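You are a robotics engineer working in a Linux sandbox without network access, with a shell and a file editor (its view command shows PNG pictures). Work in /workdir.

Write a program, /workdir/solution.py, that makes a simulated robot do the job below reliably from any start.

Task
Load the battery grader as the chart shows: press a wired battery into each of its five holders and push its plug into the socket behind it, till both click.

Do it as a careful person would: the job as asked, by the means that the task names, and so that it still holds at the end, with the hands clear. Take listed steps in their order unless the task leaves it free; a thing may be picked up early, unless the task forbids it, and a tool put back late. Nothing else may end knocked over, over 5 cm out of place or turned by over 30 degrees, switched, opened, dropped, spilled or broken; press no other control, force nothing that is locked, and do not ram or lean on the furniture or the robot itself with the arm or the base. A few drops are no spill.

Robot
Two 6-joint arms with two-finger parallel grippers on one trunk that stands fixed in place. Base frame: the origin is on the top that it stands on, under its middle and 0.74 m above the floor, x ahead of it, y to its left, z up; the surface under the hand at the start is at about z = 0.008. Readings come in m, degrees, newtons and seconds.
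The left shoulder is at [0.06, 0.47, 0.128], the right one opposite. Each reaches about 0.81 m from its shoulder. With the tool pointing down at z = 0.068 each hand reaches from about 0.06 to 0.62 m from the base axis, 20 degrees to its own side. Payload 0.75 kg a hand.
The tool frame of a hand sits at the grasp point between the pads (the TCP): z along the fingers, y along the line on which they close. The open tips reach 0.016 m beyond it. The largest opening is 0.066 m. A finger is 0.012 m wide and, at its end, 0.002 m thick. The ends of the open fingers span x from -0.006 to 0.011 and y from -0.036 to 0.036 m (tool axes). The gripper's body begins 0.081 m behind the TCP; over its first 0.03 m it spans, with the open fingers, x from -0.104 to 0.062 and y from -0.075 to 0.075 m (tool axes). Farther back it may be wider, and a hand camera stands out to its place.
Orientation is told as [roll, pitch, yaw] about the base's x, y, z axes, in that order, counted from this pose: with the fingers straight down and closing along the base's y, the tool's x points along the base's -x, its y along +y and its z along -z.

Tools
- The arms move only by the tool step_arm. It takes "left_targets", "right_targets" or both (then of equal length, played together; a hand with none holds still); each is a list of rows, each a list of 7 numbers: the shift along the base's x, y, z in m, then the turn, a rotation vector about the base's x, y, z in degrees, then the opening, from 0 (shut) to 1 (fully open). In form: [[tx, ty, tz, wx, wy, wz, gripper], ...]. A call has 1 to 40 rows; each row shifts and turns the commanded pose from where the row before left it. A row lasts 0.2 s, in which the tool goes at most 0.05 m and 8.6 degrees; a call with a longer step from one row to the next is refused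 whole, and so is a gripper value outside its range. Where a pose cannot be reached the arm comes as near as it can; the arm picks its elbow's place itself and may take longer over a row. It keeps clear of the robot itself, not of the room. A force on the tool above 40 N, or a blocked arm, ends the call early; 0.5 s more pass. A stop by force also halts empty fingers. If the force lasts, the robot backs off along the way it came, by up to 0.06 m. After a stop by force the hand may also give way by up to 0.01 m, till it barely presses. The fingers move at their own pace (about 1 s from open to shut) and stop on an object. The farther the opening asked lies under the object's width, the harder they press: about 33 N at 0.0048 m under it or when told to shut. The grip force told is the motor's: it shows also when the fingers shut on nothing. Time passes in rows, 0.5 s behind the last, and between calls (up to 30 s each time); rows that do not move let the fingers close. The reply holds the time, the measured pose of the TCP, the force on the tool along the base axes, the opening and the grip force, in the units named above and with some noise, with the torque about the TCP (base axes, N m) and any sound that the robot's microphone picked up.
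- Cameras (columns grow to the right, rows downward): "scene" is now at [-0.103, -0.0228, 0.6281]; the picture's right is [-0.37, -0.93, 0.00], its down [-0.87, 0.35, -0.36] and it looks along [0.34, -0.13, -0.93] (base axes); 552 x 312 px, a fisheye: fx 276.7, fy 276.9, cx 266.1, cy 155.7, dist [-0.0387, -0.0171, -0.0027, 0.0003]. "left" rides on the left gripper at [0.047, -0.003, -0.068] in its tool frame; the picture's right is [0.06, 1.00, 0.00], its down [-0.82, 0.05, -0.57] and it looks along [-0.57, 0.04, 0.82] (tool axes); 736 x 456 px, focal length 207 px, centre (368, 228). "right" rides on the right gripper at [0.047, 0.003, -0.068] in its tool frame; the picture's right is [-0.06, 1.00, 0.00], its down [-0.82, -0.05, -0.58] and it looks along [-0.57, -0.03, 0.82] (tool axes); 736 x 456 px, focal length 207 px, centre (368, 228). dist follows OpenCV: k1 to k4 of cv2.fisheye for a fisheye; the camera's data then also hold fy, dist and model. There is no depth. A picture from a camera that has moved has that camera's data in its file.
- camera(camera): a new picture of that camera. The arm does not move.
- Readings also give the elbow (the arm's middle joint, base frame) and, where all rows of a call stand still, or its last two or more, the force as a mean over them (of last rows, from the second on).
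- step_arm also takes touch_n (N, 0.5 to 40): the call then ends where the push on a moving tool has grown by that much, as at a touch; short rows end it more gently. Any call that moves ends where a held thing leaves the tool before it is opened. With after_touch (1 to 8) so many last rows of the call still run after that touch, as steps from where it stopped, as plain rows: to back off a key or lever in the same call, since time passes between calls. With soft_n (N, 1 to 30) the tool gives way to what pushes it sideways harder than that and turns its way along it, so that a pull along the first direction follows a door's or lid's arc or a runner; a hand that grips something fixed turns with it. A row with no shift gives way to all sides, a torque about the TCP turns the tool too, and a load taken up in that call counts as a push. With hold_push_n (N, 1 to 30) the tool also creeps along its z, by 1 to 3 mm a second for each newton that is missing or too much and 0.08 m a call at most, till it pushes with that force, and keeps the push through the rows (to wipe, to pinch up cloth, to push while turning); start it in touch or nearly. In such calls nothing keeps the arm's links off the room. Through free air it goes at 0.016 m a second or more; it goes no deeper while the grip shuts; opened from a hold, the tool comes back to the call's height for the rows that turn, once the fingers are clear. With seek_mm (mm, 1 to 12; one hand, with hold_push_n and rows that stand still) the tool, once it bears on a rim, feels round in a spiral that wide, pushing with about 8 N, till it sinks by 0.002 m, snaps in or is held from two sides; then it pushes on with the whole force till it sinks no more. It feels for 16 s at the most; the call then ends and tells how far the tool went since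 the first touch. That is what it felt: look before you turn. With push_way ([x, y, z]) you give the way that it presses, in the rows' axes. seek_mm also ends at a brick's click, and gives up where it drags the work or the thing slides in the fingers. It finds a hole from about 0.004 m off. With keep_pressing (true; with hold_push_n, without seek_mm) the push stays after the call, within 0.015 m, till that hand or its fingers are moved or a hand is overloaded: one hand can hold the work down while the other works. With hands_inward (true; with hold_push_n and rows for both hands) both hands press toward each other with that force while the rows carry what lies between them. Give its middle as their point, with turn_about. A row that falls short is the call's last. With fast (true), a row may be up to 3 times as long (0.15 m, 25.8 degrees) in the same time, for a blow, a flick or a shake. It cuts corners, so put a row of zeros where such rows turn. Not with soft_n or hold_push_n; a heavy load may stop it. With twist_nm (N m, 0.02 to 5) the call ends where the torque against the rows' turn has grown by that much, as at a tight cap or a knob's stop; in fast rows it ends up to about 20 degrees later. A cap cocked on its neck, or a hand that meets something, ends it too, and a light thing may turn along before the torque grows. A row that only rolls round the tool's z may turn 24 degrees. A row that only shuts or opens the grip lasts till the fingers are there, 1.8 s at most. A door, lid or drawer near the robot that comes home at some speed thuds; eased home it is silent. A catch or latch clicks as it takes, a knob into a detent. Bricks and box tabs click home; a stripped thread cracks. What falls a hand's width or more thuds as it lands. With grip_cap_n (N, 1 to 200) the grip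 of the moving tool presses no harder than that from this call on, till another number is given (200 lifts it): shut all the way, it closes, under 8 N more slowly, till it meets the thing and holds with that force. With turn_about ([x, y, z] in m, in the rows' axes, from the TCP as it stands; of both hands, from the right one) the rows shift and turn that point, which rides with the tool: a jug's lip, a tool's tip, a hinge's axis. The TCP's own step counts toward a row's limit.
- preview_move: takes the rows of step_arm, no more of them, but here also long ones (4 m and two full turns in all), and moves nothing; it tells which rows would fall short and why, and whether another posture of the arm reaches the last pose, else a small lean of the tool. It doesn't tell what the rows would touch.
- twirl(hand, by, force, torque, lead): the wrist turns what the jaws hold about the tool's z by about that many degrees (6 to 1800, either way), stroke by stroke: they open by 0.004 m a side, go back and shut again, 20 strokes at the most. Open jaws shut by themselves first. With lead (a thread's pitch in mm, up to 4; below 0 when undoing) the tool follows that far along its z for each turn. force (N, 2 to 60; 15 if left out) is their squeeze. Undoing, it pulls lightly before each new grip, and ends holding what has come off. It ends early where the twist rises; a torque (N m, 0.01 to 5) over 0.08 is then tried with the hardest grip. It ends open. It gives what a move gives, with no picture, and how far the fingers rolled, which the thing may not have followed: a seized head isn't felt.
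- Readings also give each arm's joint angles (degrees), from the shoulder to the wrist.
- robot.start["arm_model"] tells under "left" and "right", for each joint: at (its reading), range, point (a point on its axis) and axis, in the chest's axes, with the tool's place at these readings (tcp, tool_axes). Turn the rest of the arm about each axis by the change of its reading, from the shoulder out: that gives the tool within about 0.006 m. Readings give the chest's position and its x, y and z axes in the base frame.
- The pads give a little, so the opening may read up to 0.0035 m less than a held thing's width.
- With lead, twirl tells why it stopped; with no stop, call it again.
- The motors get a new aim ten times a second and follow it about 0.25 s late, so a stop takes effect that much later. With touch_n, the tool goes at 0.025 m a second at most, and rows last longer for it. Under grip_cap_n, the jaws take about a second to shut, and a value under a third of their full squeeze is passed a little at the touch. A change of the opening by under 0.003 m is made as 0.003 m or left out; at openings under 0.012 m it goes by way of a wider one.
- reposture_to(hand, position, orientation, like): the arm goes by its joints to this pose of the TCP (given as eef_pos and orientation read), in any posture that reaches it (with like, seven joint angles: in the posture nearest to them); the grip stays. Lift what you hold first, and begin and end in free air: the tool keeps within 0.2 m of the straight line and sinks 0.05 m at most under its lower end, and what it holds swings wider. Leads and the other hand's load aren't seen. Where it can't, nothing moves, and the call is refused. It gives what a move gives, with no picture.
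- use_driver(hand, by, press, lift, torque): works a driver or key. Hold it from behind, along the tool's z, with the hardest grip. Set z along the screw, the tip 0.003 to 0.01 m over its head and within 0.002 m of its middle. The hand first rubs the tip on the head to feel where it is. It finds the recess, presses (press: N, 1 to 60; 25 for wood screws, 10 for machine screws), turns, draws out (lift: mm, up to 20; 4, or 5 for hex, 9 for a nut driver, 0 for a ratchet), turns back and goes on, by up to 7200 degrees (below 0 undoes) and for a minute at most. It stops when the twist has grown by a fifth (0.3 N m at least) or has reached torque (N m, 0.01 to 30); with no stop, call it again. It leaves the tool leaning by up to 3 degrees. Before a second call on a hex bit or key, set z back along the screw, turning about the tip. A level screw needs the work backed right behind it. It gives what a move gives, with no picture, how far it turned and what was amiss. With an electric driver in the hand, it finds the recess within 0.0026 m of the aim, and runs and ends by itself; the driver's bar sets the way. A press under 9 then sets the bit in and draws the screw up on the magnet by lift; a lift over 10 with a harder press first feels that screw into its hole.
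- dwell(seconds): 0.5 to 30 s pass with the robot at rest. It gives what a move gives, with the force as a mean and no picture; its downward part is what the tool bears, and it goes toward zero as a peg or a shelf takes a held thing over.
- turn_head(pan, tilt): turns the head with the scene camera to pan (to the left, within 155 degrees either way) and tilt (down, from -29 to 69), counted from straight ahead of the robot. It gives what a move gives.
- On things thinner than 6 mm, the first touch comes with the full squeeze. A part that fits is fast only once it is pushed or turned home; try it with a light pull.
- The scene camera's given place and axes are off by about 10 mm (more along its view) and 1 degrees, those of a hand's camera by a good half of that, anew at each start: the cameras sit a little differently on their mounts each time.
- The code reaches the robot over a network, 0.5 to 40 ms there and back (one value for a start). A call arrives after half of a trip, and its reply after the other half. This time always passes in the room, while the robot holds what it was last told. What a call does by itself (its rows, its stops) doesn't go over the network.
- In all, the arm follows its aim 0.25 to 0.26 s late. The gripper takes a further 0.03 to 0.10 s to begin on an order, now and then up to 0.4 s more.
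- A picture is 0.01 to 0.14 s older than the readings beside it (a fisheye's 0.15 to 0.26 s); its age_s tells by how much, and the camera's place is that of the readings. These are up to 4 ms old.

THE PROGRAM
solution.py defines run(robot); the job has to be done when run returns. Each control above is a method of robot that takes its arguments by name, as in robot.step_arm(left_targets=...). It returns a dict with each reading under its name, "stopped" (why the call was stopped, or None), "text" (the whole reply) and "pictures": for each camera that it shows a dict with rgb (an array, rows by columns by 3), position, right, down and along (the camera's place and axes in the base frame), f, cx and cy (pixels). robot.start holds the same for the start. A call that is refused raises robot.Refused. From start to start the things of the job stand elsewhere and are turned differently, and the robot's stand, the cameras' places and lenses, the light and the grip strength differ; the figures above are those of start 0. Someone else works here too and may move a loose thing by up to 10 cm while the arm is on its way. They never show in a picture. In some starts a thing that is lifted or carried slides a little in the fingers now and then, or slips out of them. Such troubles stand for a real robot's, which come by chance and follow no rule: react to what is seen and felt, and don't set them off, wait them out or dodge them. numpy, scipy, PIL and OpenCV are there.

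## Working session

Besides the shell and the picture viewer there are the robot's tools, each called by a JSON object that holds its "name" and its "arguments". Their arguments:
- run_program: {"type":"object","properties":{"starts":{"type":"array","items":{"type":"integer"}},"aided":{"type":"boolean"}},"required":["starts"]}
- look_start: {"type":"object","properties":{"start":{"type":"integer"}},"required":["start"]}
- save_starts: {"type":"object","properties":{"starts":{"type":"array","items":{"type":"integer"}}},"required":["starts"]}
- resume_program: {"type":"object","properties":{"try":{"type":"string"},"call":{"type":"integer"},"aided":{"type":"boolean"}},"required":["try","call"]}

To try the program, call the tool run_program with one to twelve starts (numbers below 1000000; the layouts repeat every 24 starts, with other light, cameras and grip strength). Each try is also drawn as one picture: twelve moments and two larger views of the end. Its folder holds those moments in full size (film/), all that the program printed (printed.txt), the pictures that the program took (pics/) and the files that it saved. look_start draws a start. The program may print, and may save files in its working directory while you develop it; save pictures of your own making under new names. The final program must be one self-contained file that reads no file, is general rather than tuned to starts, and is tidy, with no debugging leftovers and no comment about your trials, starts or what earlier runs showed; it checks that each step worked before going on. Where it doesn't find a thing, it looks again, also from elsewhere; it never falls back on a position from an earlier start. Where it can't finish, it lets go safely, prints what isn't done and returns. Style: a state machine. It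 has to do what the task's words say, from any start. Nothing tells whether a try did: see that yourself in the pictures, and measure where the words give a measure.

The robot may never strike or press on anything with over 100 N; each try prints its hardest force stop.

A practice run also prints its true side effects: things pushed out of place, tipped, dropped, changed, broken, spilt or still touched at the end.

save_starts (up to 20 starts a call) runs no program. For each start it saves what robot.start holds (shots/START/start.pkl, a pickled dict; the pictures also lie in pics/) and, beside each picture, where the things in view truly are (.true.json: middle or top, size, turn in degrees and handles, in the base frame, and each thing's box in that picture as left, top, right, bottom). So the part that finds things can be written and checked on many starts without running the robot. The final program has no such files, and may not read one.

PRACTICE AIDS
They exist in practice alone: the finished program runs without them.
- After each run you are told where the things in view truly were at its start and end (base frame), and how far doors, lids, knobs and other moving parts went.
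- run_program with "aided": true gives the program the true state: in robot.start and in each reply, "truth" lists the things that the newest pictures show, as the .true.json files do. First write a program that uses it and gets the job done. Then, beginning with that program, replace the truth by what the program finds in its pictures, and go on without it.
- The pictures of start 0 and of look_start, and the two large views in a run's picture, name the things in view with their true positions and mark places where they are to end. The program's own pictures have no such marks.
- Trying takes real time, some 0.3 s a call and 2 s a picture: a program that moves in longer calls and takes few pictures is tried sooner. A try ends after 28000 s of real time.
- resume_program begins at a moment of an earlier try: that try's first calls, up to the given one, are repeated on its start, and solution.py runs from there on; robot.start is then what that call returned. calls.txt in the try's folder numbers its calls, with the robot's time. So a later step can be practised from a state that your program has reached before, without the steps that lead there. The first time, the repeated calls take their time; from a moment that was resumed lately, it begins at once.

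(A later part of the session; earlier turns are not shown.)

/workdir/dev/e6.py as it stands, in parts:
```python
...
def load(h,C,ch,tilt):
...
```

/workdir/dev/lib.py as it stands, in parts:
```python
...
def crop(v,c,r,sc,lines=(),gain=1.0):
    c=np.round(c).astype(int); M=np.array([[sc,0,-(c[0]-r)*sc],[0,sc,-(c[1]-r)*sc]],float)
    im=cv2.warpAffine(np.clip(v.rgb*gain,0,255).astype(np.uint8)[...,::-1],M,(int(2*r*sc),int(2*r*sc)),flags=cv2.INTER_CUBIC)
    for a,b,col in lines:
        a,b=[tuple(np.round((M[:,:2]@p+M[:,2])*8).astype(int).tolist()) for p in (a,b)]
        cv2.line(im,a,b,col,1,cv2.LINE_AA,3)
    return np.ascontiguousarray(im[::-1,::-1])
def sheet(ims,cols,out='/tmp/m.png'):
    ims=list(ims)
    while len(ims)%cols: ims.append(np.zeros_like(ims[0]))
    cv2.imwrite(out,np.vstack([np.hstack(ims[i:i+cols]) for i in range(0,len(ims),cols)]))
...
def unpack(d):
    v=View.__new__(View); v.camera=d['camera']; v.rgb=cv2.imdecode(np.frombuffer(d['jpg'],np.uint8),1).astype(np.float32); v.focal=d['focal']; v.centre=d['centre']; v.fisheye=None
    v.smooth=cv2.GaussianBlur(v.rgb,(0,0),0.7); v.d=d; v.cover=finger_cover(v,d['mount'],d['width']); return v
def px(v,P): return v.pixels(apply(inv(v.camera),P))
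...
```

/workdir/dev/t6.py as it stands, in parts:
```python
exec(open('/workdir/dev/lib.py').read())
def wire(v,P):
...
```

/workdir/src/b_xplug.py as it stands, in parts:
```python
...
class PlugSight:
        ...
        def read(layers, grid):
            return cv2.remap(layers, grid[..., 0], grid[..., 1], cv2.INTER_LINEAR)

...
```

{"name": "run_program", "arguments": {"starts": [1,2,7,9,12,13,16,3,6,14,21,22]}}

```text
start 1: the program ran to its end; ended at 78 s after 86 calls; force stops 0; side effects: none; picture: runs/035_start1/film.png
truly, at the start (base frame, m): red battery lead middle [0.389, 0.429, 0.003]; wired battery middle [0.289, 0.429, 0.009], turned -94.0 degrees; white lead plug middle [0.468, 0.416, 0.004], turned -94.0 degrees; red battery lead middle [0.316, 0.286, 0.003]; wired battery middle [0.22, 0.314, 0.009], turned -101.0 degrees; white lead plug middle [0.396, 0.279, 0.004], turned -101.0 degrees; red battery lead middle [0.411, 0.225, 0.003]; wired battery middle [0.312, 0.21, 0.009], turned -86.0 degrees; white lead plug middle [0.491, 0.223, 0.004], turned -86.0 degrees; red battery lead middle [0.284, -0.231, 0.008]; wired battery middle [0.274, -0.221, 0.009], turned 53.0 degrees; white lead plug middle [0.359, -0.251, 0.004], turned -95.0 degrees; red battery lead middle [0.306, -0.394, 0.003]; wired battery middle [0.22, -0.444, 0.009], turned -65.0 degrees; white lead plug middle [0.382, -0.368, 0.004], turned -65.0 degrees; loading chart middle [0.656, -0.015, 0.133], turned -89.0 degrees
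truly, at the end (base frame, m): red battery lead middle [0.389, 0.429, 0.003]; wired battery middle [0.289, 0.429, 0.009], turned -94.0 degrees; white lead plug middle [0.468, 0.416, 0.004], turned -94.0 degrees; red battery lead middle [0.316, 0.286, 0.003]; wired battery middle [0.22, 0.314, 0.009], turned -101.0 degrees; white lead plug middle [0.396, 0.279, 0.004], turned -101.0 degrees; red battery lead middle [0.411, 0.225, 0.003]; wired battery middle [0.312, 0.21, 0.009], turned -86.0 degrees; red battery lead middle [0.284, -0.231, 0.008]; wired battery middle [0.274, -0.221, 0.009], turned 53.0 degrees; white lead plug middle [0.359, -0.251, 0.004], turned -95.0 degrees; red battery lead middle [0.306, -0.394, 0.003]; wired battery middle [0.22, -0.444, 0.009], turned -65.0 degrees; white lead plug middle [0.382, -0.368, 0.004], turned -65.0 degrees
seated [] plugged set()

start 2: the program ran to its end; ended at 70 s after 76 calls; force stops 0; side effects: none; picture: runs/035_start2/film.png
truly, at the start (base frame, m): red battery lead middle [0.308, 0.378, 0.003]; wired battery middle [0.208, 0.382, 0.009], turned -96.0 degrees; white lead plug middle [0.387, 0.362, 0.004], turned -96.0 degrees; red battery lead middle [0.3, 0.28, 0.003]; wired battery middle [0.207, 0.317, 0.009], turned -106.0 degrees; white lead plug middle [0.379, 0.267, 0.004], turned -106.0 degrees; red battery lead middle [0.369, 0.23, 0.003]; wired battery middle [0.27, 0.245, 0.009], turned -103.0 degrees; white lead plug middle [0.445, 0.203, 0.004], turned -103.0 degrees; red battery lead middle [0.284, -0.257, 0.006]; wired battery middle [0.229, -0.251, 0.009], turned -8.0 degrees; white lead plug middle [0.348, -0.302, 0.004], turned -80.0 degrees; red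 battery lead middle [0.435, -0.415, 0.003]; wired battery middle [0.336, -0.43, 0.009], turned -86.0 degrees; white lead plug middle [0.515, -0.419, 0.004], turned -86.0 degrees; loading chart middle [0.669, -0.025, 0.133], turned -89.0 degrees
truly, at the end (base frame, m): red battery lead middle [0.308, 0.378, 0.003]; wired battery middle [0.208, 0.382, 0.009], turned -96.0 degrees; white lead plug middle [0.387, 0.362, 0.004], turned -96.0 degrees; red battery lead middle [0.3, 0.28, 0.003]; wired battery middle [0.207, 0.317, 0.009], turned -106.0 degrees; white lead plug middle [0.379, 0.267, 0.004], turned -106.0 degrees; red battery lead middle [0.369, 0.23, 0.003]; wired battery middle [0.27, 0.245, 0.009], turned -103.0 degrees; red battery lead middle [0.284, -0.257, 0.006]; wired battery middle [0.229, -0.251, 0.009], turned -8.0 degrees; white lead plug middle [0.348, -0.302, 0.004], turned -80.0 degrees; red battery lead middle [0.435, -0.415, 0.003]; wired battery middle [0.336, -0.43, 0.009], turned -86.0 degrees; white lead plug middle [0.515, -0.419, 0.004], turned -86.0 degrees
seated [] plugged set()

start 7: the program ran to its end; ended at 83 s after 95 calls; force stops 0; side effects: none; picture: runs/035_start7/film.png
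truly, at the start (base frame, m): red battery lead middle [0.309, 0.29, 0.003]; wired battery middle [0.209, 0.295, 0.009], turned -97.0 degrees; white lead plug middle [0.387, 0.273, 0.004], turned -97.0 degrees; wired battery middle [0.019, 0.219, 0.009], turned -95.0 degrees; red battery lead middle [0.17, 0.16, 0.003]; wired battery middle [0.069, 0.159, 0.009], turned -94.0 degrees; white lead plug middle [0.248, 0.146, 0.004], turned -94.0 degrees; red battery lead middle [0.128, -0.301, 0.003]; wired battery middle [0.123, -0.273, 0.009], turned 95.0 degrees; white lead plug middle [0.208, -0.302, 0.004], turned -79.0 degrees; red battery lead middle [0.327, -0.385, 0.003]; wired battery middle [0.228, -0.4, 0.009], turned -86.0 degrees; white lead plug middle [0.407, -0.389, 0.004], turned -86.0 degrees; loading chart middle [0.506, -0.09, 0.133], turned -91.0 degrees
truly, at the end (base frame, m): red battery lead middle [0.309, 0.29, 0.003]; wired battery middle [0.209, 0.295, 0.009], turned -97.0 degrees; white lead plug middle [0.387, 0.273, 0.004], turned -97.0 degrees; red battery lead middle [0.117, 0.201, 0.003]; wired battery middle [0.019, 0.219, 0.009], turned -95.0 degrees; white lead plug middle [0.197, 0.203, 0.004], turned -95.0 degrees; red battery lead middle [0.17, 0.16, 0.003]; wired battery middle [0.069, 0.159, 0.009], turned -94.0 degrees; white lead plug middle [0.248, 0.146, 0.004], turned -94.0 degrees; wired battery middle [0.123, -0.273, 0.009], turned 95.0 degrees; white lead plug middle [0.208, -0.302, 0.004], turned -79.0 degrees; red battery lead middle [0.327, -0.385, 0.003]; wired battery middle [0.228, -0.4, 0.009], turned -86.0 degrees; white lead plug middle [0.407, -0.389, 0.004], turned -86.0 degrees
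seated [] plugged set()

start 9: the program ran to its end; ended at 78 s after 86 calls; force stops 0; side effects: none; picture: runs/035_start9/film.png
truly, at the start (base frame, m): red battery lead middle [0.379, 0.262, 0.006]; wired battery middle [0.285, 0.301, 0.009], turned -105.0 degrees; white lead plug middle [0.454, 0.226, 0.004], turned -113.0 degrees; red battery lead middle [0.353, 0.264, 0.003]; wired battery middle [0.256, 0.24, 0.009], turned -71.0 degrees; white lead plug middle [0.425, 0.3, 0.004], turned -71.0 degrees; red battery lead middle [0.232, 0.204, 0.005]; wired battery middle [0.175, 0.156, 0.009], turned 8.0 degrees; white lead plug middle [0.315, 0.208, 0.004], turned -85.0 degrees; red battery lead middle [0.21, -0.311, 0.003]; wired battery middle [0.121, -0.265, 0.009], turned -112.0 degrees; white lead plug middle [0.287, -0.332, 0.004], turned -112.0 degrees; red battery lead middle [0.368, -0.399, 0.003]; wired battery middle [0.293, -0.466, 0.009], turned -53.0 degrees; white lead plug middle [0.436, -0.358, 0.004], turned -53.0 degrees; loading chart middle [0.608, -0.043, 0.133], turned -90.0 degrees
truly, at the end (base frame, m): red battery lead middle [0.379, 0.262, 0.006]; wired battery middle [0.285, 0.301, 0.009], turned -105.0 degrees; white lead plug middle [0.454, 0.226, 0.004], turned -113.0 degrees; red battery lead middle [0.353, 0.264, 0.003]; wired battery middle [0.256, 0.24, 0.009], turned -71.0 degrees; white lead plug middle [0.425, 0.3, 0.004], turned -71.0 degrees; red battery lead middle [0.232, 0.204, 0.005]; wired battery middle [0.175, 0.156, 0.009], turned 8.0 degrees; white lead plug middle [0.315, 0.208, 0.004], turned -85.0 degrees; red battery lead middle [0.21, -0.311, 0.003]; wired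 battery middle [0.121, -0.265, 0.009], turned -112.0 degrees; white lead plug middle [0.287, -0.332, 0.004], turned -112.0 degrees; red battery lead middle [0.368, -0.399, 0.003]; wired battery middle [0.293, -0.466, 0.009], turned -53.0 degrees
seated [] plugged set()

start 12: the program ran to its end; ended at 88 s after 113 calls; force stops 0; side effects: none; picture: runs/035_start12/film.png
truly, at the start (base frame, m): red battery lead middle [0.242, 0.383, 0.003]; wired battery middle [0.15, 0.343, 0.009], turned -70.0 degrees; white lead plug middle [0.319, 0.404, 0.004], turned -70.0 degrees; red battery lead middle [0.366, 0.315, 0.003]; wired battery middle [0.267, 0.325, 0.009], turned -90.0 degrees; white lead plug middle [0.446, 0.324, 0.004], turned -90.0 degrees; red battery lead middle [0.417, 0.21, 0.003]; wired battery middle [0.318, 0.196, 0.009], turned -86.0 degrees; white lead plug middle [0.497, 0.207, 0.004], turned -86.0 degrees; red battery lead middle [0.286, -0.234, 0.004]; wired battery middle [0.274, -0.222, 0.01], turned 45.0 degrees; white lead plug middle [0.356, -0.257, 0.004], turned -63.0 degrees; red battery lead middle [0.294, -0.392, 0.003]; wired battery middle [0.205, -0.438, 0.009], turned -68.0 degrees; white lead plug middle [0.371, -0.371, 0.004], turned -68.0 degrees; loading chart middle [0.66, -0.034, 0.133], turned -90.0 degrees
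truly, at the end (base frame, m): red battery lead middle [0.242, 0.383, 0.003]; wired battery middle [0.15, 0.343, 0.009], turned -70.0 degrees; white lead plug middle [0.319, 0.404, 0.004], turned -70.0 degrees; red battery lead middle [0.366, 0.315, 0.003]; wired battery middle [0.267, 0.325, 0.009], turned -90.0 degrees; white lead plug middle [0.446, 0.324, 0.004], turned -90.0 degrees; wired battery middle [0.318, 0.196, 0.009], turned -86.0 degrees; red battery lead middle [0.286, -0.234, 0.004]; wired battery middle [0.274, -0.222, 0.01], turned 45.0 degrees; white lead plug middle [0.356, -0.257, 0.004], turned -63.0 degrees; red battery lead middle [0.294, -0.392, 0.003]; wired battery middle [0.205, -0.438, 0.009], turned -68.0 degrees; white lead plug middle [0.371, -0.371, 0.004], turned -68.0 degrees
seated [] plugged set()

start 13: the program ran to its end; ended at 79 s after 94 calls; force stops 0; side effects: none; picture: runs/035_start13/film.png
truly, at the start (base frame, m): red battery lead middle [0.325, 0.328, 0.003]; wired battery middle [0.227, 0.312, 0.009], turned -85.0 degrees; white lead plug middle [0.405, 0.328, 0.004], turned -85.0 degrees; red battery lead middle [0.262, 0.194, 0.004]; wired battery middle [0.258, 0.171, 0.009], turned 101.0 degrees; white lead plug middle [0.3, 0.233, 0.005], turned -83.0 degrees; red battery lead middle [0.246, 0.161, 0.021]; wired battery middle [0.185, 0.209, 0.009], turned -148.0 degrees; white lead plug middle [0.308, 0.154, 0.005], turned -113.0 degrees; red battery lead middle [0.251, -0.311, 0.003]; wired battery middle [0.153, -0.287, 0.009], turned -99.0 degrees; white lead plug middle [0.331, -0.314, 0.004], turned -99.0 degrees; red battery lead middle [0.302, -0.426, 0.003];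 wired battery middle [0.213, -0.472, 0.009], turned -67.0 degrees; white lead plug middle [0.379, -0.403, 0.004], turned -67.0 degrees; loading chart middle [0.604, -0.106, 0.133], turned -90.0 degrees
truly, at the end (base frame, m): red battery lead middle [0.325, 0.328, 0.003]; wired battery middle [0.227, 0.312, 0.009], turned -85.0 degrees; white lead plug middle [0.405, 0.328, 0.004], turned -85.0 degrees; red battery lead middle [0.262, 0.194, 0.004]; wired battery middle [0.258, 0.171, 0.009], turned 101.0 degrees; white lead plug middle [0.3, 0.233, 0.005], turned -83.0 degrees; red battery lead middle [0.246, 0.161, 0.021]; wired battery middle [0.185, 0.209, 0.009], turned -148.0 degrees; white lead plug middle [0.308, 0.154, 0.005], turned -113.0 degrees; red battery lead middle [0.251, -0.311, 0.003]; wired battery middle [0.153, -0.287, 0.009], turned -99.0 degrees; white lead plug middle [0.331, -0.314, 0.004], turned -99.0 degrees; red battery lead middle [0.302, -0.426, 0.003]; wired battery middle [0.213, -0.472, 0.009], turned -67.0 degrees; white lead plug middle [0.379, -0.403, 0.004], turned -67.0 degrees; lanyard box middle [0.65, 0.66, 0.038], turned -92.0 degrees
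seated [] plugged set()

start 16: the program ran to its end; ended at 79 s after 86 calls; force stops 0; side effects: none; picture: runs/035_start16/film.png
truly, at the start (base frame, m): red battery lead middle [0.248, 0.295, 0.003]; wired battery middle [0.153, 0.265, 0.009], turned -76.0 degrees; white lead plug middle [0.327, 0.308, 0.004], turned -76.0 degrees; red battery lead middle [0.454, 0.193, 0.003]; wired battery middle [0.372, 0.251, 0.009], turned -120.0 degrees; white lead plug middle [0.528, 0.161, 0.004], turned -120.0 degrees; red battery lead middle [0.284, 0.21, 0.006]; wired battery middle [0.235, 0.209, 0.009], turned 10.0 degrees; white lead plug middle [0.35, 0.161, 0.004], turned -116.0 degrees; red battery lead middle [0.331, -0.328, 0.003]; wired battery middle [0.231, -0.318, 0.009], turned -91.0 degrees; white lead plug middle [0.411, -0.32, 0.004], turned -91.0 degrees; red battery lead middle [0.332, -0.438, 0.003]; wired battery middle [0.232, -0.445, 0.009], turned -91.0 degrees; white lead plug middle [0.412, -0.449, 0.004], turned -91.0 degrees; loading chart middle [0.653, -0.101, 0.133], turned -90.0 degrees
truly, at the end (base frame, m): red battery lead middle [0.248, 0.295, 0.003]; wired battery middle [0.153, 0.265, 0.009], turned -76.0 degrees; white lead plug middle [0.327, 0.308, 0.004], turned -76.0 degrees; red battery lead middle [0.454, 0.193, 0.003]; wired battery middle [0.372, 0.251, 0.009], turned -120.0 degrees; white lead plug middle [0.528, 0.161, 0.004], turned -120.0 degrees; red battery lead middle [0.284, 0.21, 0.006]; wired battery middle [0.235, 0.209, 0.009], turned 10.0 degrees; red battery lead middle [0.331, -0.328, 0.003]; wired battery middle [0.231, -0.318, 0.009], turned -91.0 degrees;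 red battery lead middle [0.332, -0.438, 0.003]; wired battery middle [0.232, -0.445, 0.009], turned -91.0 degrees; white lead plug middle [0.412, -0.449, 0.004], turned -91.0 degrees
seated [] plugged set()

start 3: the program ran to its end; ended at 78 s after 86 calls; force stops 0; side effects: none; picture: runs/035_start3/film.png
truly, at the start (base frame, m): red battery lead middle [0.471, 0.33, 0.003]; wired battery middle [0.38, 0.371, 0.009], turned -118.0 degrees; white lead plug middle [0.538, 0.287, 0.004], turned -118.0 degrees; red battery lead middle [0.402, 0.257, 0.004]; wired battery middle [0.307, 0.29, 0.009], turned -103.0 degrees; white lead plug middle [0.482, 0.248, 0.004], turned -103.0 degrees; red battery lead middle [0.359, 0.248, 0.003]; wired battery middle [0.266, 0.212, 0.009], turned -73.0 degrees; white lead plug middle [0.438, 0.263, 0.004], turned -73.0 degrees; red battery lead middle [0.424, -0.305, 0.003]; wired battery middle [0.337, -0.254, 0.009], turned -115.0 degrees; white lead plug middle [0.5, -0.33, 0.004], turned -115.0 degrees; red battery lead middle [0.3, -0.361, 0.003]; wired battery middle [0.207, -0.397, 0.009], turned -74.0 degrees; white lead plug middle [0.379, -0.347, 0.004], turned -74.0 degrees; loading chart middle [0.663, -0.049, 0.133], turned -92.0 degrees
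truly, at the end (base frame, m): red battery lead middle [0.471, 0.33, 0.003]; wired battery middle [0.38, 0.371, 0.009], turned -118.0 degrees; red battery lead middle [0.402, 0.257, 0.004]; wired battery middle [0.307, 0.29, 0.009], turned -103.0 degrees; white lead plug middle [0.482, 0.248, 0.004], turned -103.0 degrees; red battery lead middle [0.359, 0.248, 0.003]; wired battery middle [0.266, 0.212, 0.009], turned -73.0 degrees; white lead plug middle [0.438, 0.263, 0.004], turned -73.0 degrees; red battery lead middle [0.424, -0.305, 0.003]; wired battery middle [0.337, -0.254, 0.009], turned -115.0 degrees; white lead plug middle [0.5, -0.33, 0.004], turned -115.0 degrees; red battery lead middle [0.3, -0.361, 0.003]; wired battery middle [0.207, -0.397, 0.009], turned -74.0 degrees
seated [] plugged set()

start 6: the program ran to its end; ended at 102 s after 132 calls; force stops 0; side effects: none; picture: runs/035_start6/film.png
truly, at the start (base frame, m): red battery lead middle [0.282, 0.477, 0.003]; wired battery middle [0.194, 0.524, 0.009], turned -122.0 degrees; white lead plug middle [0.346, 0.428, 0.004], turned -122.0 degrees; red battery lead middle [0.26, 0.355, 0.003]; wired battery middle [0.161, 0.365, 0.009], turned -90.0 degrees; white lead plug middle [0.34, 0.364, 0.004], turned -90.0 degrees; red battery lead middle [0.462, 0.345, 0.003]; wired battery middle [0.373, 0.297, 0.009], turned -66.0 degrees; white lead plug middle [0.538, 0.369, 0.004], turned -66.0 degrees; red battery lead middle [0.239, -0.143, 0.003]; wired battery middle [0.151, -0.095, 0.009], turned -121.0 degrees; white lead plug middle [0.306, -0.187, 0.004], turned -121.0 degrees; red battery lead middle [0.328, -0.214, 0.005]; wired battery middle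 [0.243, -0.16, 0.009], turned -122.0 degrees; white lead plug middle [0.396, -0.254, 0.004], turned -122.0 degrees; loading chart middle [0.668, 0.041, 0.133], turned -91.0 degrees
truly, at the end (base frame, m): red battery lead middle [0.282, 0.477, 0.003]; wired battery middle [0.194, 0.524, 0.009], turned -122.0 degrees; white lead plug middle [0.346, 0.428, 0.004], turned -122.0 degrees; red battery lead middle [0.26, 0.355, 0.003]; wired battery middle [0.161, 0.365, 0.009], turned -90.0 degrees; red battery lead middle [0.462, 0.345, 0.003]; wired battery middle [0.373, 0.297, 0.009], turned -66.0 degrees; white lead plug middle [0.538, 0.369, 0.004], turned -66.0 degrees; red battery lead middle [0.239, -0.143, 0.003]; wired battery middle [0.151, -0.095, 0.009], turned -121.0 degrees; white lead plug middle [0.306, -0.187, 0.004], turned -121.0 degrees; red battery lead middle [0.328, -0.214, 0.005]; wired battery middle [0.243, -0.16, 0.009], turned -122.0 degrees; white lead plug middle [0.396, -0.254, 0.004], turned -122.0 degrees
seated [] plugged set()

start 14: the program ran to its end; ended at 87 s after 103 calls; force stops 0; side effects: none; picture: runs/035_start14/film.png
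truly, at the start (base frame, m): red battery lead middle [0.306, 0.42, 0.003]; wired battery middle [0.229, 0.389, 0.009], turned -75.0 degrees; white lead plug middle [0.36, 0.391, 0.004], turned -119.0 degrees; red battery lead middle [0.206, 0.241, 0.003]; wired battery middle [0.108, 0.261, 0.009], turned -96.0 degrees; white lead plug middle [0.286, 0.242, 0.005], turned -97.0 degrees; red battery lead middle [0.304, 0.235, 0.005]; wired battery middle [0.229, 0.239, 0.011], turned -102.0 degrees; white lead plug middle [0.36, 0.237, 0.004], turned -69.0 degrees; red battery lead middle [0.301, -0.339, 0.003]; wired battery middle [0.215, -0.288, 0.009], turned -115.0 degrees; white lead plug middle [0.377, -0.365, 0.004], turned -115.0 degrees; red battery lead middle [0.291, -0.452, 0.003]; wired battery middle [0.204, -0.503, 0.009], turned -65.0 degrees; white lead plug middle [0.366, -0.426, 0.004], turned -65.0 degrees; loading chart middle [0.601, -0.125, 0.133], turned -90.0 degrees
truly, at the end (base frame, m): red battery lead middle [0.306, 0.42, 0.003]; wired battery middle [0.229, 0.389, 0.009], turned -75.0 degrees; white lead plug middle [0.36, 0.391, 0.004], turned -119.0 degrees; red battery lead middle [0.206, 0.241, 0.003]; wired battery middle [0.108, 0.261, 0.009], turned -96.0 degrees; white lead plug middle [0.286, 0.242, 0.005], turned -97.0 degrees; red battery lead middle [0.304, 0.235, 0.005]; wired battery middle [0.229, 0.239, 0.011], turned -102.0 degrees; white lead plug middle [0.36, 0.237, 0.004], turned -69.0 degrees; red battery lead middle [0.301, -0.339, 0.003]; wired battery middle [0.215, -0.288, 0.009], turned -115.0 degrees; white lead plug middle [0.377, -0.365, 0.004], turned -115.0 degrees; red battery lead middle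 [0.291, -0.452, 0.003]; wired battery middle [0.204, -0.503, 0.009], turned -65.0 degrees; white lead plug middle [0.366, -0.426, 0.004], turned -65.0 degrees; lanyard box middle [0.65, 0.66, 0.038], turned -92.0 degrees
seated [] plugged set()

start 21: the program ran to its end; ended at 64 s after 58 calls; force stops 0; side effects: none; picture: runs/035_start21/film.png
truly, at the start (base frame, m): wired battery middle [-0.055, 0.268, 0.009], turned -74.0 degrees; wired battery middle [0.02, 0.347, 0.009], turned -107.0 degrees; white lead plug middle [0.192, 0.296, 0.004], turned -107.0 degrees; wired battery middle [-0.016, 0.163, 0.009], turned -72.0 degrees; red battery lead middle [0.068, -0.219, 0.003]; wired battery middle [-0.02, -0.171, 0.009], turned -114.0 degrees; white lead plug middle [0.145, -0.243, 0.004], turned -114.0 degrees; red battery lead middle [0.126, -0.265, 0.003]; wired battery middle [0.027, -0.26, 0.009], turned -88.0 degrees; white lead plug middle [0.206, -0.255, 0.004], turned -88.0 degrees; loading chart middle [0.453, -0.012, 0.133], turned -90.0 degrees
truly, at the end (base frame, m): red battery lead middle [0.039, 0.303, 0.003]; wired battery middle [-0.055, 0.268, 0.009], turned -74.0 degrees; white lead plug middle [0.118, 0.318, 0.004], turned -74.0 degrees; red battery lead middle [0.113, 0.309, 0.003]; wired battery middle [0.02, 0.347, 0.009], turned -107.0 degrees; white lead plug middle [0.192, 0.296, 0.004], turned -107.0 degrees; red battery lead middle [0.076, 0.201, 0.003]; wired battery middle [-0.016, 0.163, 0.009], turned -72.0 degrees; white lead plug middle [0.154, 0.218, 0.004], turned -72.0 degrees; wired battery middle [-0.02, -0.171, 0.009], turned -114.0 degrees; red battery lead middle [0.126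, -0.265, 0.003]; wired battery middle [0.027, -0.26, 0.009], turned -88.0 degrees; white lead plug middle [0.206, -0.255, 0.004], turned -88.0 degrees; lanyard box middle [0.5, 0.71, 0.038], turned -92.0 degrees; name badge box middle [0.5, 0.785, 0.03], turned -88.0 degrees
seated [] plugged set()

start 22: the program ran to its end; ended at 81 s after 94 calls; force stops 0; side effects: none; picture: runs/035_start22/film.png
truly, at the start (base frame, m): red battery lead middle [0.292, 0.378, 0.003]; wired battery middle [0.193, 0.387, 0.009], turned -99.0 degrees; white lead plug middle [0.37, 0.358, 0.004], turned -99.0 degrees; red battery lead middle [0.391, 0.299, 0.003]; wired battery middle [0.293, 0.279, 0.009], turned -73.0 degrees; white lead plug middle [0.464, 0.332, 0.004], turned -73.0 degrees; red battery lead middle [0.254, 0.195, 0.003]; wired battery middle [0.16, 0.161, 0.009], turned -75.0 degrees; white lead plug middle [0.333, 0.207, 0.004], turned -75.0 degrees; red battery lead middle [0.294, -0.311, 0.003]; wired battery middle [0.194, -0.315, 0.009], turned -83.0 degrees; white lead plug middle [0.372, -0.292, 0.004], turned -83.0 degrees; red battery lead middle [0.354, -0.291, 0.007]; wired battery middle [0.28, -0.306, 0.011], turned -48.0 degrees; white lead plug middle [0.41, -0.309, 0.004], turned -60.0 degrees; loading chart middle [0.658, -0.048, 0.133], turned -91.0 degrees
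truly, at the end (base frame, m): red battery lead middle [0.292, 0.378, 0.003]; wired battery middle [0.193, 0.387, 0.009], turned -99.0 degrees; white lead plug middle [0.37, 0.358, 0.004], turned -99.0 degrees; red battery lead middle [0.391, 0.299, 0.003]; wired battery middle [0.293, 0.279, 0.009], turned -73.0 degrees; white lead plug middle [0.464, 0.332, 0.004], turned -73.0 degrees; red battery lead middle [0.254, 0.195, 0.003]; wired battery middle [0.16, 0.161, 0.009], turned -75.0 degrees; white lead plug middle [0.333, 0.207, 0.004], turned -75.0 degrees; red battery lead middle [0.294, -0.311, 0.003]; wired battery middle [0.194, -0.315, 0.009], turned -83.0 degrees; white lead plug middle [0.372, -0.292, 0.004], turned -83.0 degrees; red battery lead middle [0.354, -0.291, 0.007]; wired battery middle [0.28, -0.306, 0.011], turned -48.0 degrees; white lead plug middle [0.41, -0.309, 0.004], turned -60.0 degrees
seated [] plugged set()
```

```bash
cd /workdir && for d in runs/035_*; do echo $d; sed -n '/^INSPECT/,$p' $d/log.txt | cut -c1-200; done
```

```text
runs/035_start1
INSPECT 26 right None
    lead 2 0.46 5 [ 0.171 -0.001 -0.012]
    lead 5 0.55 0 [ 0.167 -0.001 -0.007]
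    cell [-111.6 -413.8    8.8] [24.8 -0.4 -0. ]
    lead 2 0.15 16 [-0.011 -0.01   0.003]
    lead 5 0.23 0 [-0.074 -0.022 -0.01 ]
    lead 8 0.21 0 [-0.075 -0.023 -0.009]
    cell [ -56.3 -191.6    9. ] [142.4   0.6   0. ]
    lead 2 0.5 0 [ 0.171 -0.001 -0.012]
    cell [-17.8 240.2   8.7] [ 3.9 -0.2 -0. ]
    lead 2 0.49 1 [ 0.171 -0.    -0.012]
    cell [-109.5  344.4    8.3] [-11.5  -0.3  -0. ]
    lead 2 0.51 1 [ 0.17  -0.001 -0.009]
    cell [-41.4 458.4   8.2] [-4.  -0.6 -0. ]
CHOOSE 86 left None
    chose [-17.8 240.2   8.7] [ 3.9 -0.2 -0. ] [ 0.171 -0.001 -0.012] -> 2 []
PICK_CELL 86 left 2
runs/035_start12
INSPECT 26 right None
    lead 2 0.51 6 [ 0.167 -0.003 -0.002]
    lead 5 0.6 1 [ 0.168 -0.003 -0.003]
    cell [-124.8 -407.     5.8] [22.2  1.2 -0. ]
    lead 2 0.13 16 [ 0.017 -0.012  0.025]
    lead 5 -0.16 0 [ 0.017 -0.01  -0.006]
    lead 8 0.09 0 [ 0.019 -0.01  -0.006]
    cell [ -56.2 -191.9   10.5] [-45.9  -1.3  -0. ]
    lead 2 0.57 3 [ 0.169 -0.002 -0.004]
    lead 5 0.55 0 [ 0.172 -0.002 -0.007]
    cell [-11.8 225.8   6.9] [3.7 0.9 0. ]
    lead 2 0.54 3 [ 0.17  -0.001 -0.004]
    lead 5 0.56 0 [ 0.17  -0.001 -0.005]
    cell [-63.5 355.2   6.3] [0.2 1.  0. ]
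    lead 2 0.54 6 [ 0.17  -0.003 -0.003]
    lead 5 0.62 0 [ 0.17  -0.003 -0.002]
    cell [-179.9  373.3    7.3] [20.4  1.8 -0.1]
CHOOSE 113 left None
    chose [-11.8 225.8   6.9] [3.7 0.9 0. ] [ 0.172 -0.002 -0.007] -> 2 []
PICK_CELL 113 left 2
runs/035_start13
INSPECT 26 right None
    lead 2 0.52 10 [ 0.171 -0.002 -0.007]
    lead 5 0.59 2 [ 0.17  -0.002 -0.006]
    cell [ -68.1 -393.     8.1] [22.9  0.9 -0. ]
    lead 2 0.52 2 [ 0.17  -0.    -0.003]
    cell [-126.6 -206.4    6.5] [-8.5  1.  -0.1]
    lead 2 0.0 34 [ 0.164 -0.003  0.003]
    lead 5 -0.11 0 [ 0.074 -0.004  0.117]
    lead 8 0.14 0 [-0.015  0.011 -0.001]
    cell [-20.9 250.2   7.8] [-169.3   -0.2   -0. ]
    lead 2 0.41 12 [ 0.103  0.069 -0.009]
    lead 5 0.51 0 [ 0.104  0.07  -0.011]
    cell [-94.8 289.3   6.5] [-58.3  -0.8  -0. ]
    lead 2 0.56 1 [ 0.17  -0.003 -0.003]
    cell [-53.1 393.    6.3] [ 5.5  1.3 -0. ]
CHOOSE 93 left None
    chose [-126.6 -206.4    6.5] [-8.5  1.  -0.1] [ 0.17  -0.    -0.003] -> 3 []
PICK_CELL 94 right 3
runs/035_start14
INSPECT 26 right None
    lead 2 0.55 4 [ 0.17  -0.002 -0.015]
    lead 5 0.61 1 [ 0.17  -0.    -0.014]
    cell [ -76.2 -423.3    8.6] [25.2 -1.1 -0. ]
    lead 2 0.55 0 [ 0.17  -0.001 -0.002]
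    cell [ -64.7 -207.7    6.6] [-25.1   1.2  -0. ]
    lead 2 0.23 2 [0.052 0.008 0.061]
    lead 5 0.08 0 [ 0.033 -0.001  0.013]
    lead 8 0.05 20 [ 0.161 -0.012 -0.002]
    cell [-51.1 318.8  10.1] [168.5  -0.2  -0. ]
    lead 2 0.03 1 [ 0.091 -0.025  0.034]
    lead 5 -0.16 0 [ 0.156 -0.026  0.001]
    lead 8 -0.19 0 [ 0.155 -0.028 -0.001]
    cell [-171.7  341.3    9.1] [-6.4 -0.   0. ]
    lead 2 0.5 1 [ 0.119 -0.024 -0.009]
    cell [-50.2 468.5   8.2] [14.4 -0.4  0. ]
CHOOSE 102 left None
    chose [ -64.7 -207.7    6.6] [-25.1   1.2  -0. ] [ 0.17  -0.001 -0.002] -> 3 []
PICK_CELL 103 right 3
runs/035_start16
INSPECT 26 right None
    lead 2 0.48 1 [ 0.171 -0.002 -0.004]
    cell [ -97.5 -363.9    5.9] [-1.1  1.3 -0. ]
    lead 2 0.45 0 [ 0.171 -0.001 -0.006]
    cell [ -98.7 -237.6    6.7] [-0.4  0.8 -0. ]
    lead 2 -0.6 34 [ 0.084 -0.008 -0.116]
    lead 5 0.49 0 [-0.061 -0.096 -0.005]
    cell [-94.5 289.3   5.4] [99.9  0.2 -0. ]
    lead 2 0.55 5 [ 0.17  -0.    -0.005]
    lead 5 0.56 0 [ 0.173 -0.001 -0.006]
    cell [ 42.1 331.2   7.7] [-29.8   1.5   0. ]
    lead 2 0.5 4 [ 0.169 -0.002 -0.004]
    lead 5 0.53 0 [ 0.169 -0.003 -0.003]
    cell [-176.9  345.7    7.1] [14.1  1.3 -0. ]
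CHOOSE 84 left None
    chose [ -98.7 -237.6    6.7] [-0.4  0.8 -0. ] [ 0.171 -0.001 -0.006] -> 3 []
PICK_CELL 86 right 3
runs/035_start2
INSPECT 26 right None
    lead 2 0.48 2 [ 0.171 -0.002 -0.005]
    cell [   5.4 -400.5    6.8] [4.  1.3 0. ]
    lead 2 0.41 13 [-0.041 -0.114 -0.007]
    lead 5 0.51 0 [-0.04  -0.115 -0.007]
    cell [-101.  -220.4    6.7] [82.2  0.9 -0. ]
    lead 2 0.58 2 [ 0.168 -0.002 -0.001]
    cell [-59.9 274.8   6.1] [-12.9   1.2  -0. ]
    lead 2 0.56 4 [ 0.17  -0.001 -0.005]
    lead 5 0.59 0 [ 0.169 -0.    -0.004]
    cell [-122.6  346.3    5.7] [-15.9   1.    0. ]
    lead 2 0.58 2 [ 0.17  -0.003 -0.004]
    cell [-120.4  411.     4.4] [-6.3  1.  -0.1]
CHOOSE 76 left None
    chose [-59.9 274.8   6.1] [-12.9   1.2  -0. ] [ 0.168 -0.002 -0.001] -> 2 []
PICK_CELL 76 left 2
runs/035_start21
INSPECT 26 right None
    lead 2 0.48 0 [ 0.168 -0.001  0.001]
    cell [-103.3 -229.7    5.9] [ 2.   1.4 -0.1]
    lead 2 0.52 1 [ 0.171 -0.002 -0.004]
    cell [-149.5 -140.6    7.2] [-23.4   1.2   0. ]
    lead 2 0.46 2 [ 0.17  -0.001 -0.013]
    cell [-147.1  193.2    8.3] [17.8 -0.6  0. ]
    lead 2 0.46 0 [ 0.169 -0.001 -0.012]
    cell [-185.4  298.5    8.5] [16.1 -0.7  0. ]
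    lead 2 0.48 0 [ 0.169 -0.001 -0.008]
    cell [-110.7  377.3    9.4] [-16.3   0.4   0. ]
CHOOSE 57 left None
    chose [-149.5 -140.6    7.2] [-23.4   1.2   0. ] [ 0.171 -0.002 -0.004] -> 3 [(1, 4)]
PICK_CELL 58 right 3
runs/035_start22
INSPECT 26 right None
    lead 2 0.06 0 [ 0.161 -0.001 -0.002]
    lead 5 0.02 0 [ 0.163  0.    -0.004]
    lead 8 0.01 0 [ 0.166 -0.002 -0.008]
    cell [-129.2 -283.4    6.2] [ 7.1  0.5 -0. ]
    lead 2 0.47 4 [ 0.083 -0.088 -0.008]
    lead 5 0.46 0 [ 0.084 -0.089 -0.009]
    cell [ -50.4 -275.9    8.8] [41.6  0.6 -0. ]
    lead 2 0.55 1 [ 0.171 -0.    -0.011]
    cell [-170.1  191.6    7.9] [14.7 -0.   0. ]
    lead 2 0.48 9 [ 0.173 -0.002 -0.008]
    lead 5 0.56 2 [ 0.17  -0.001 -0.005]
    cell [-39.1 308.6   6.5] [17.2  0.4 -0. ]
    lead 2 0.56 1 [ 0.17  -0.003 -0.005]
    cell [-137.   417.2    6.1] [-9.1  1.3 -0. ]
CHOOSE 94 left None
    chose [-170.1  191.6    7.9] [14.7 -0.   0. ] [ 0.171 -0.    -0.011] -> 2 []
PICK_CELL 94 left 2
runs/035_start3
INSPECT 26 right None
    lead 2 0.47 9 [ 0.17  -0.003 -0.007]
    lead 5 0.58 1 [ 0.167 -0.002 -0.001]
    cell [-123.3 -366.7    6.3] [16.4  0.8 -0. ]
    lead 2 0.55 1 [ 0.17  -0.001 -0.002]
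    cell [   7.9 -223.3    4.8] [-24.7   1.1  -0. ]
    lead 2 0.56 3 [ 0.171  0.    -0.013]
    lead 5 0.56 0 [ 0.171 -0.    -0.013]
    cell [-64.  241.6   8.1] [16.5 -0.8  0. ]
    lead 2 0.57 2 [ 0.17  -0.001 -0.008]
    cell [-22.2 319.3   8.1] [-13.3   0.2  -0. ]
    lead 2 0.6 3 [ 0.17  -0.002 -0.007]
    lead 5 0.56 0 [ 0.172 -0.001 -0.008]
    cell [ 50.  401.4   7.9] [-28.    0.7   0. ]
CHOOSE 84 left None
    chose [   7.9 -223.3    4.8] [-24.7   1.1  -0. ] [ 0.17  -0.001 -0.002] -> 3 [(0, 1)]
PICK_CELL 86 right 3
runs/035_start6
INSPECT 26 right None
    lead 2 0.55 1 [ 0.173 -0.001 -0.008]
    cell [ -86.4 -230.     6.5] [-31.6   0.4   0. ]
    lead 2 0.16 12 [ 0.033 -0.007  0.037]
    lead 5 -0.09 33 [0.155 0.053 0.003]
    lead 8 -0.29 0 [ 0.148  0.004 -0.008]
    cell [-178.6 -165.1    6.5] [-30.7   0.6   0. ]
    lead 2 0.52 12 [ 0.172 -0.003 -0.012]
    lead 5 0.61 2 [ 0.168 -0.001 -0.008]
    cell [ 43.1 227.4   8.3] [23.5 -0.5  0. ]
    lead 2 0.52 2 [ 0.17  -0.001 -0.004]
    cell [-168.9  295.8    6.4] [-0.3  0.9 -0. ]
    lead 2 0.58 2 [ 0.173 -0.002 -0.007]
    cell [-135.3  453.9    8.1] [-32.2   1.3  -0. ]
CHOOSE 132 left None
    chose [ 43.1 227.4   8.3] [23.5 -0.5  0. ] [ 0.168 -0.001 -0.008] -> 2 []
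PICK_CELL 132 left 2
runs/035_start7
INSPECT 26 right None
    lead 2 0.48 2 [ 0.17  -0.002 -0.006]
    cell [  48.4 -319.7    7.8] [3.8 1.1 0. ]
    lead 2 0.0 34 [0.164 0.    0.   ]
    lead 5 -0.19 8 [0.079 0.002 0.137]
    lead 8 0.38 0 [-0.071  0.04  -0.006]
    cell [ -56.4 -192.7    6.9] [-174.7   -0.3   -0. ]
    lead 2 0.57 3 [ 0.169 -0.003 -0.002]
    lead 5 0.58 0 [ 0.171 -0.003 -0.005]
    cell [-110.2  239.5    6.3] [-4.   1.2  0. ]
    lead 2 0.59 1 [ 0.171 -0.001 -0.007]
    cell [-160.9  299.4    6.3] [-5.   0.7  0. ]
    lead 2 0.6 3 [ 0.17  -0.001 -0.004]
    lead 5 0.54 0 [ 0.17  -0.003 -0.002]
    cell [ 29.3 374.2   5.8] [-6.5  1.1 -0. ]
CHOOSE 95 left None
    chose [-110.2  239.5    6.3] [-4.   1.2  0. ] [ 0.171 -0.003 -0.005] -> 2 []
PICK_CELL 95 left 2
runs/035_start9
INSPECT 26 right None
    lead 2 0.5 1 [ 0.17  -0.001 -0.014]
    cell [  13.8 -384.6    5.8] [37.1 -1.6 -0. ]
    lead 2 0.41 1 [ 0.17  -0.001 -0.003]
    cell [-159.2 -184.7    5.6] [-21.9   1.1   0. ]
    lead 2 0.41 18 [ 0.033 -0.136 -0.006]
    lead 5 0.56 0 [ 0.033 -0.137 -0.009]
    cell [-105.4  237.1    6.4] [97.5  1.   0. ]
    lead 2 0.51 3 [ 0.158  0.    -0.007]
    lead 5 0.52 0 [ 0.159 -0.001 -0.008]
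    cell [-13.4 323.5   6.7] [20.2  0.4 -0. ]
    lead 2 0.57 5 [ 0.165 -0.028 -0.006]
    lead 5 0.61 0 [ 0.166 -0.028 -0.004]
    cell [ 11.9 380.2   6.3] [-15.6   0.3   0. ]
CHOOSE 84 left None
    chose [-159.2 -184.7    5.6] [-21.9   1.1   0. ] [ 0.17  -0.001 -0.003] -> 3 [(2, 3)]
PICK_CELL 86 right 3
```

```bash
cd /workdir && cat > dev/v3.py <<'EOF'
# usage: v3.py run:index:view ...   upright crops around a battery, with its trace
exec(open('/workdir/dev/lib.py').read())
ims=[]
for a in sys.argv[1:]:
    r,i,k=a.split(':'); D=[d for d in pickle.load(open(f'/workdir/runs/{r}/data.pkl','rb')) if d[0]=='table']
    tag,P,vs=D[int(i)]; V=[unpack(d) for d in vs]
    for kk in k.split(','):
        v=V[int(kk)]; im=crop(v,px(v,P[:3,3]+(0.025,0,0)),100,2.1); cv2.putText(im,a[:-len(k)]+kk,(3,14),0,0.45,(0,255,255)); ims.append(im)
sheet(ims,3)
EOF
python3 dev/v3.py 035_start1:1:3 035_start12:1:3 035_start7:1:3 035_start13:2:6 035_start14:2:3 035_start14:3:3 035_start6:1:3 035_start22:0:3 035_start14:4:1
```

```text
(no output)
```

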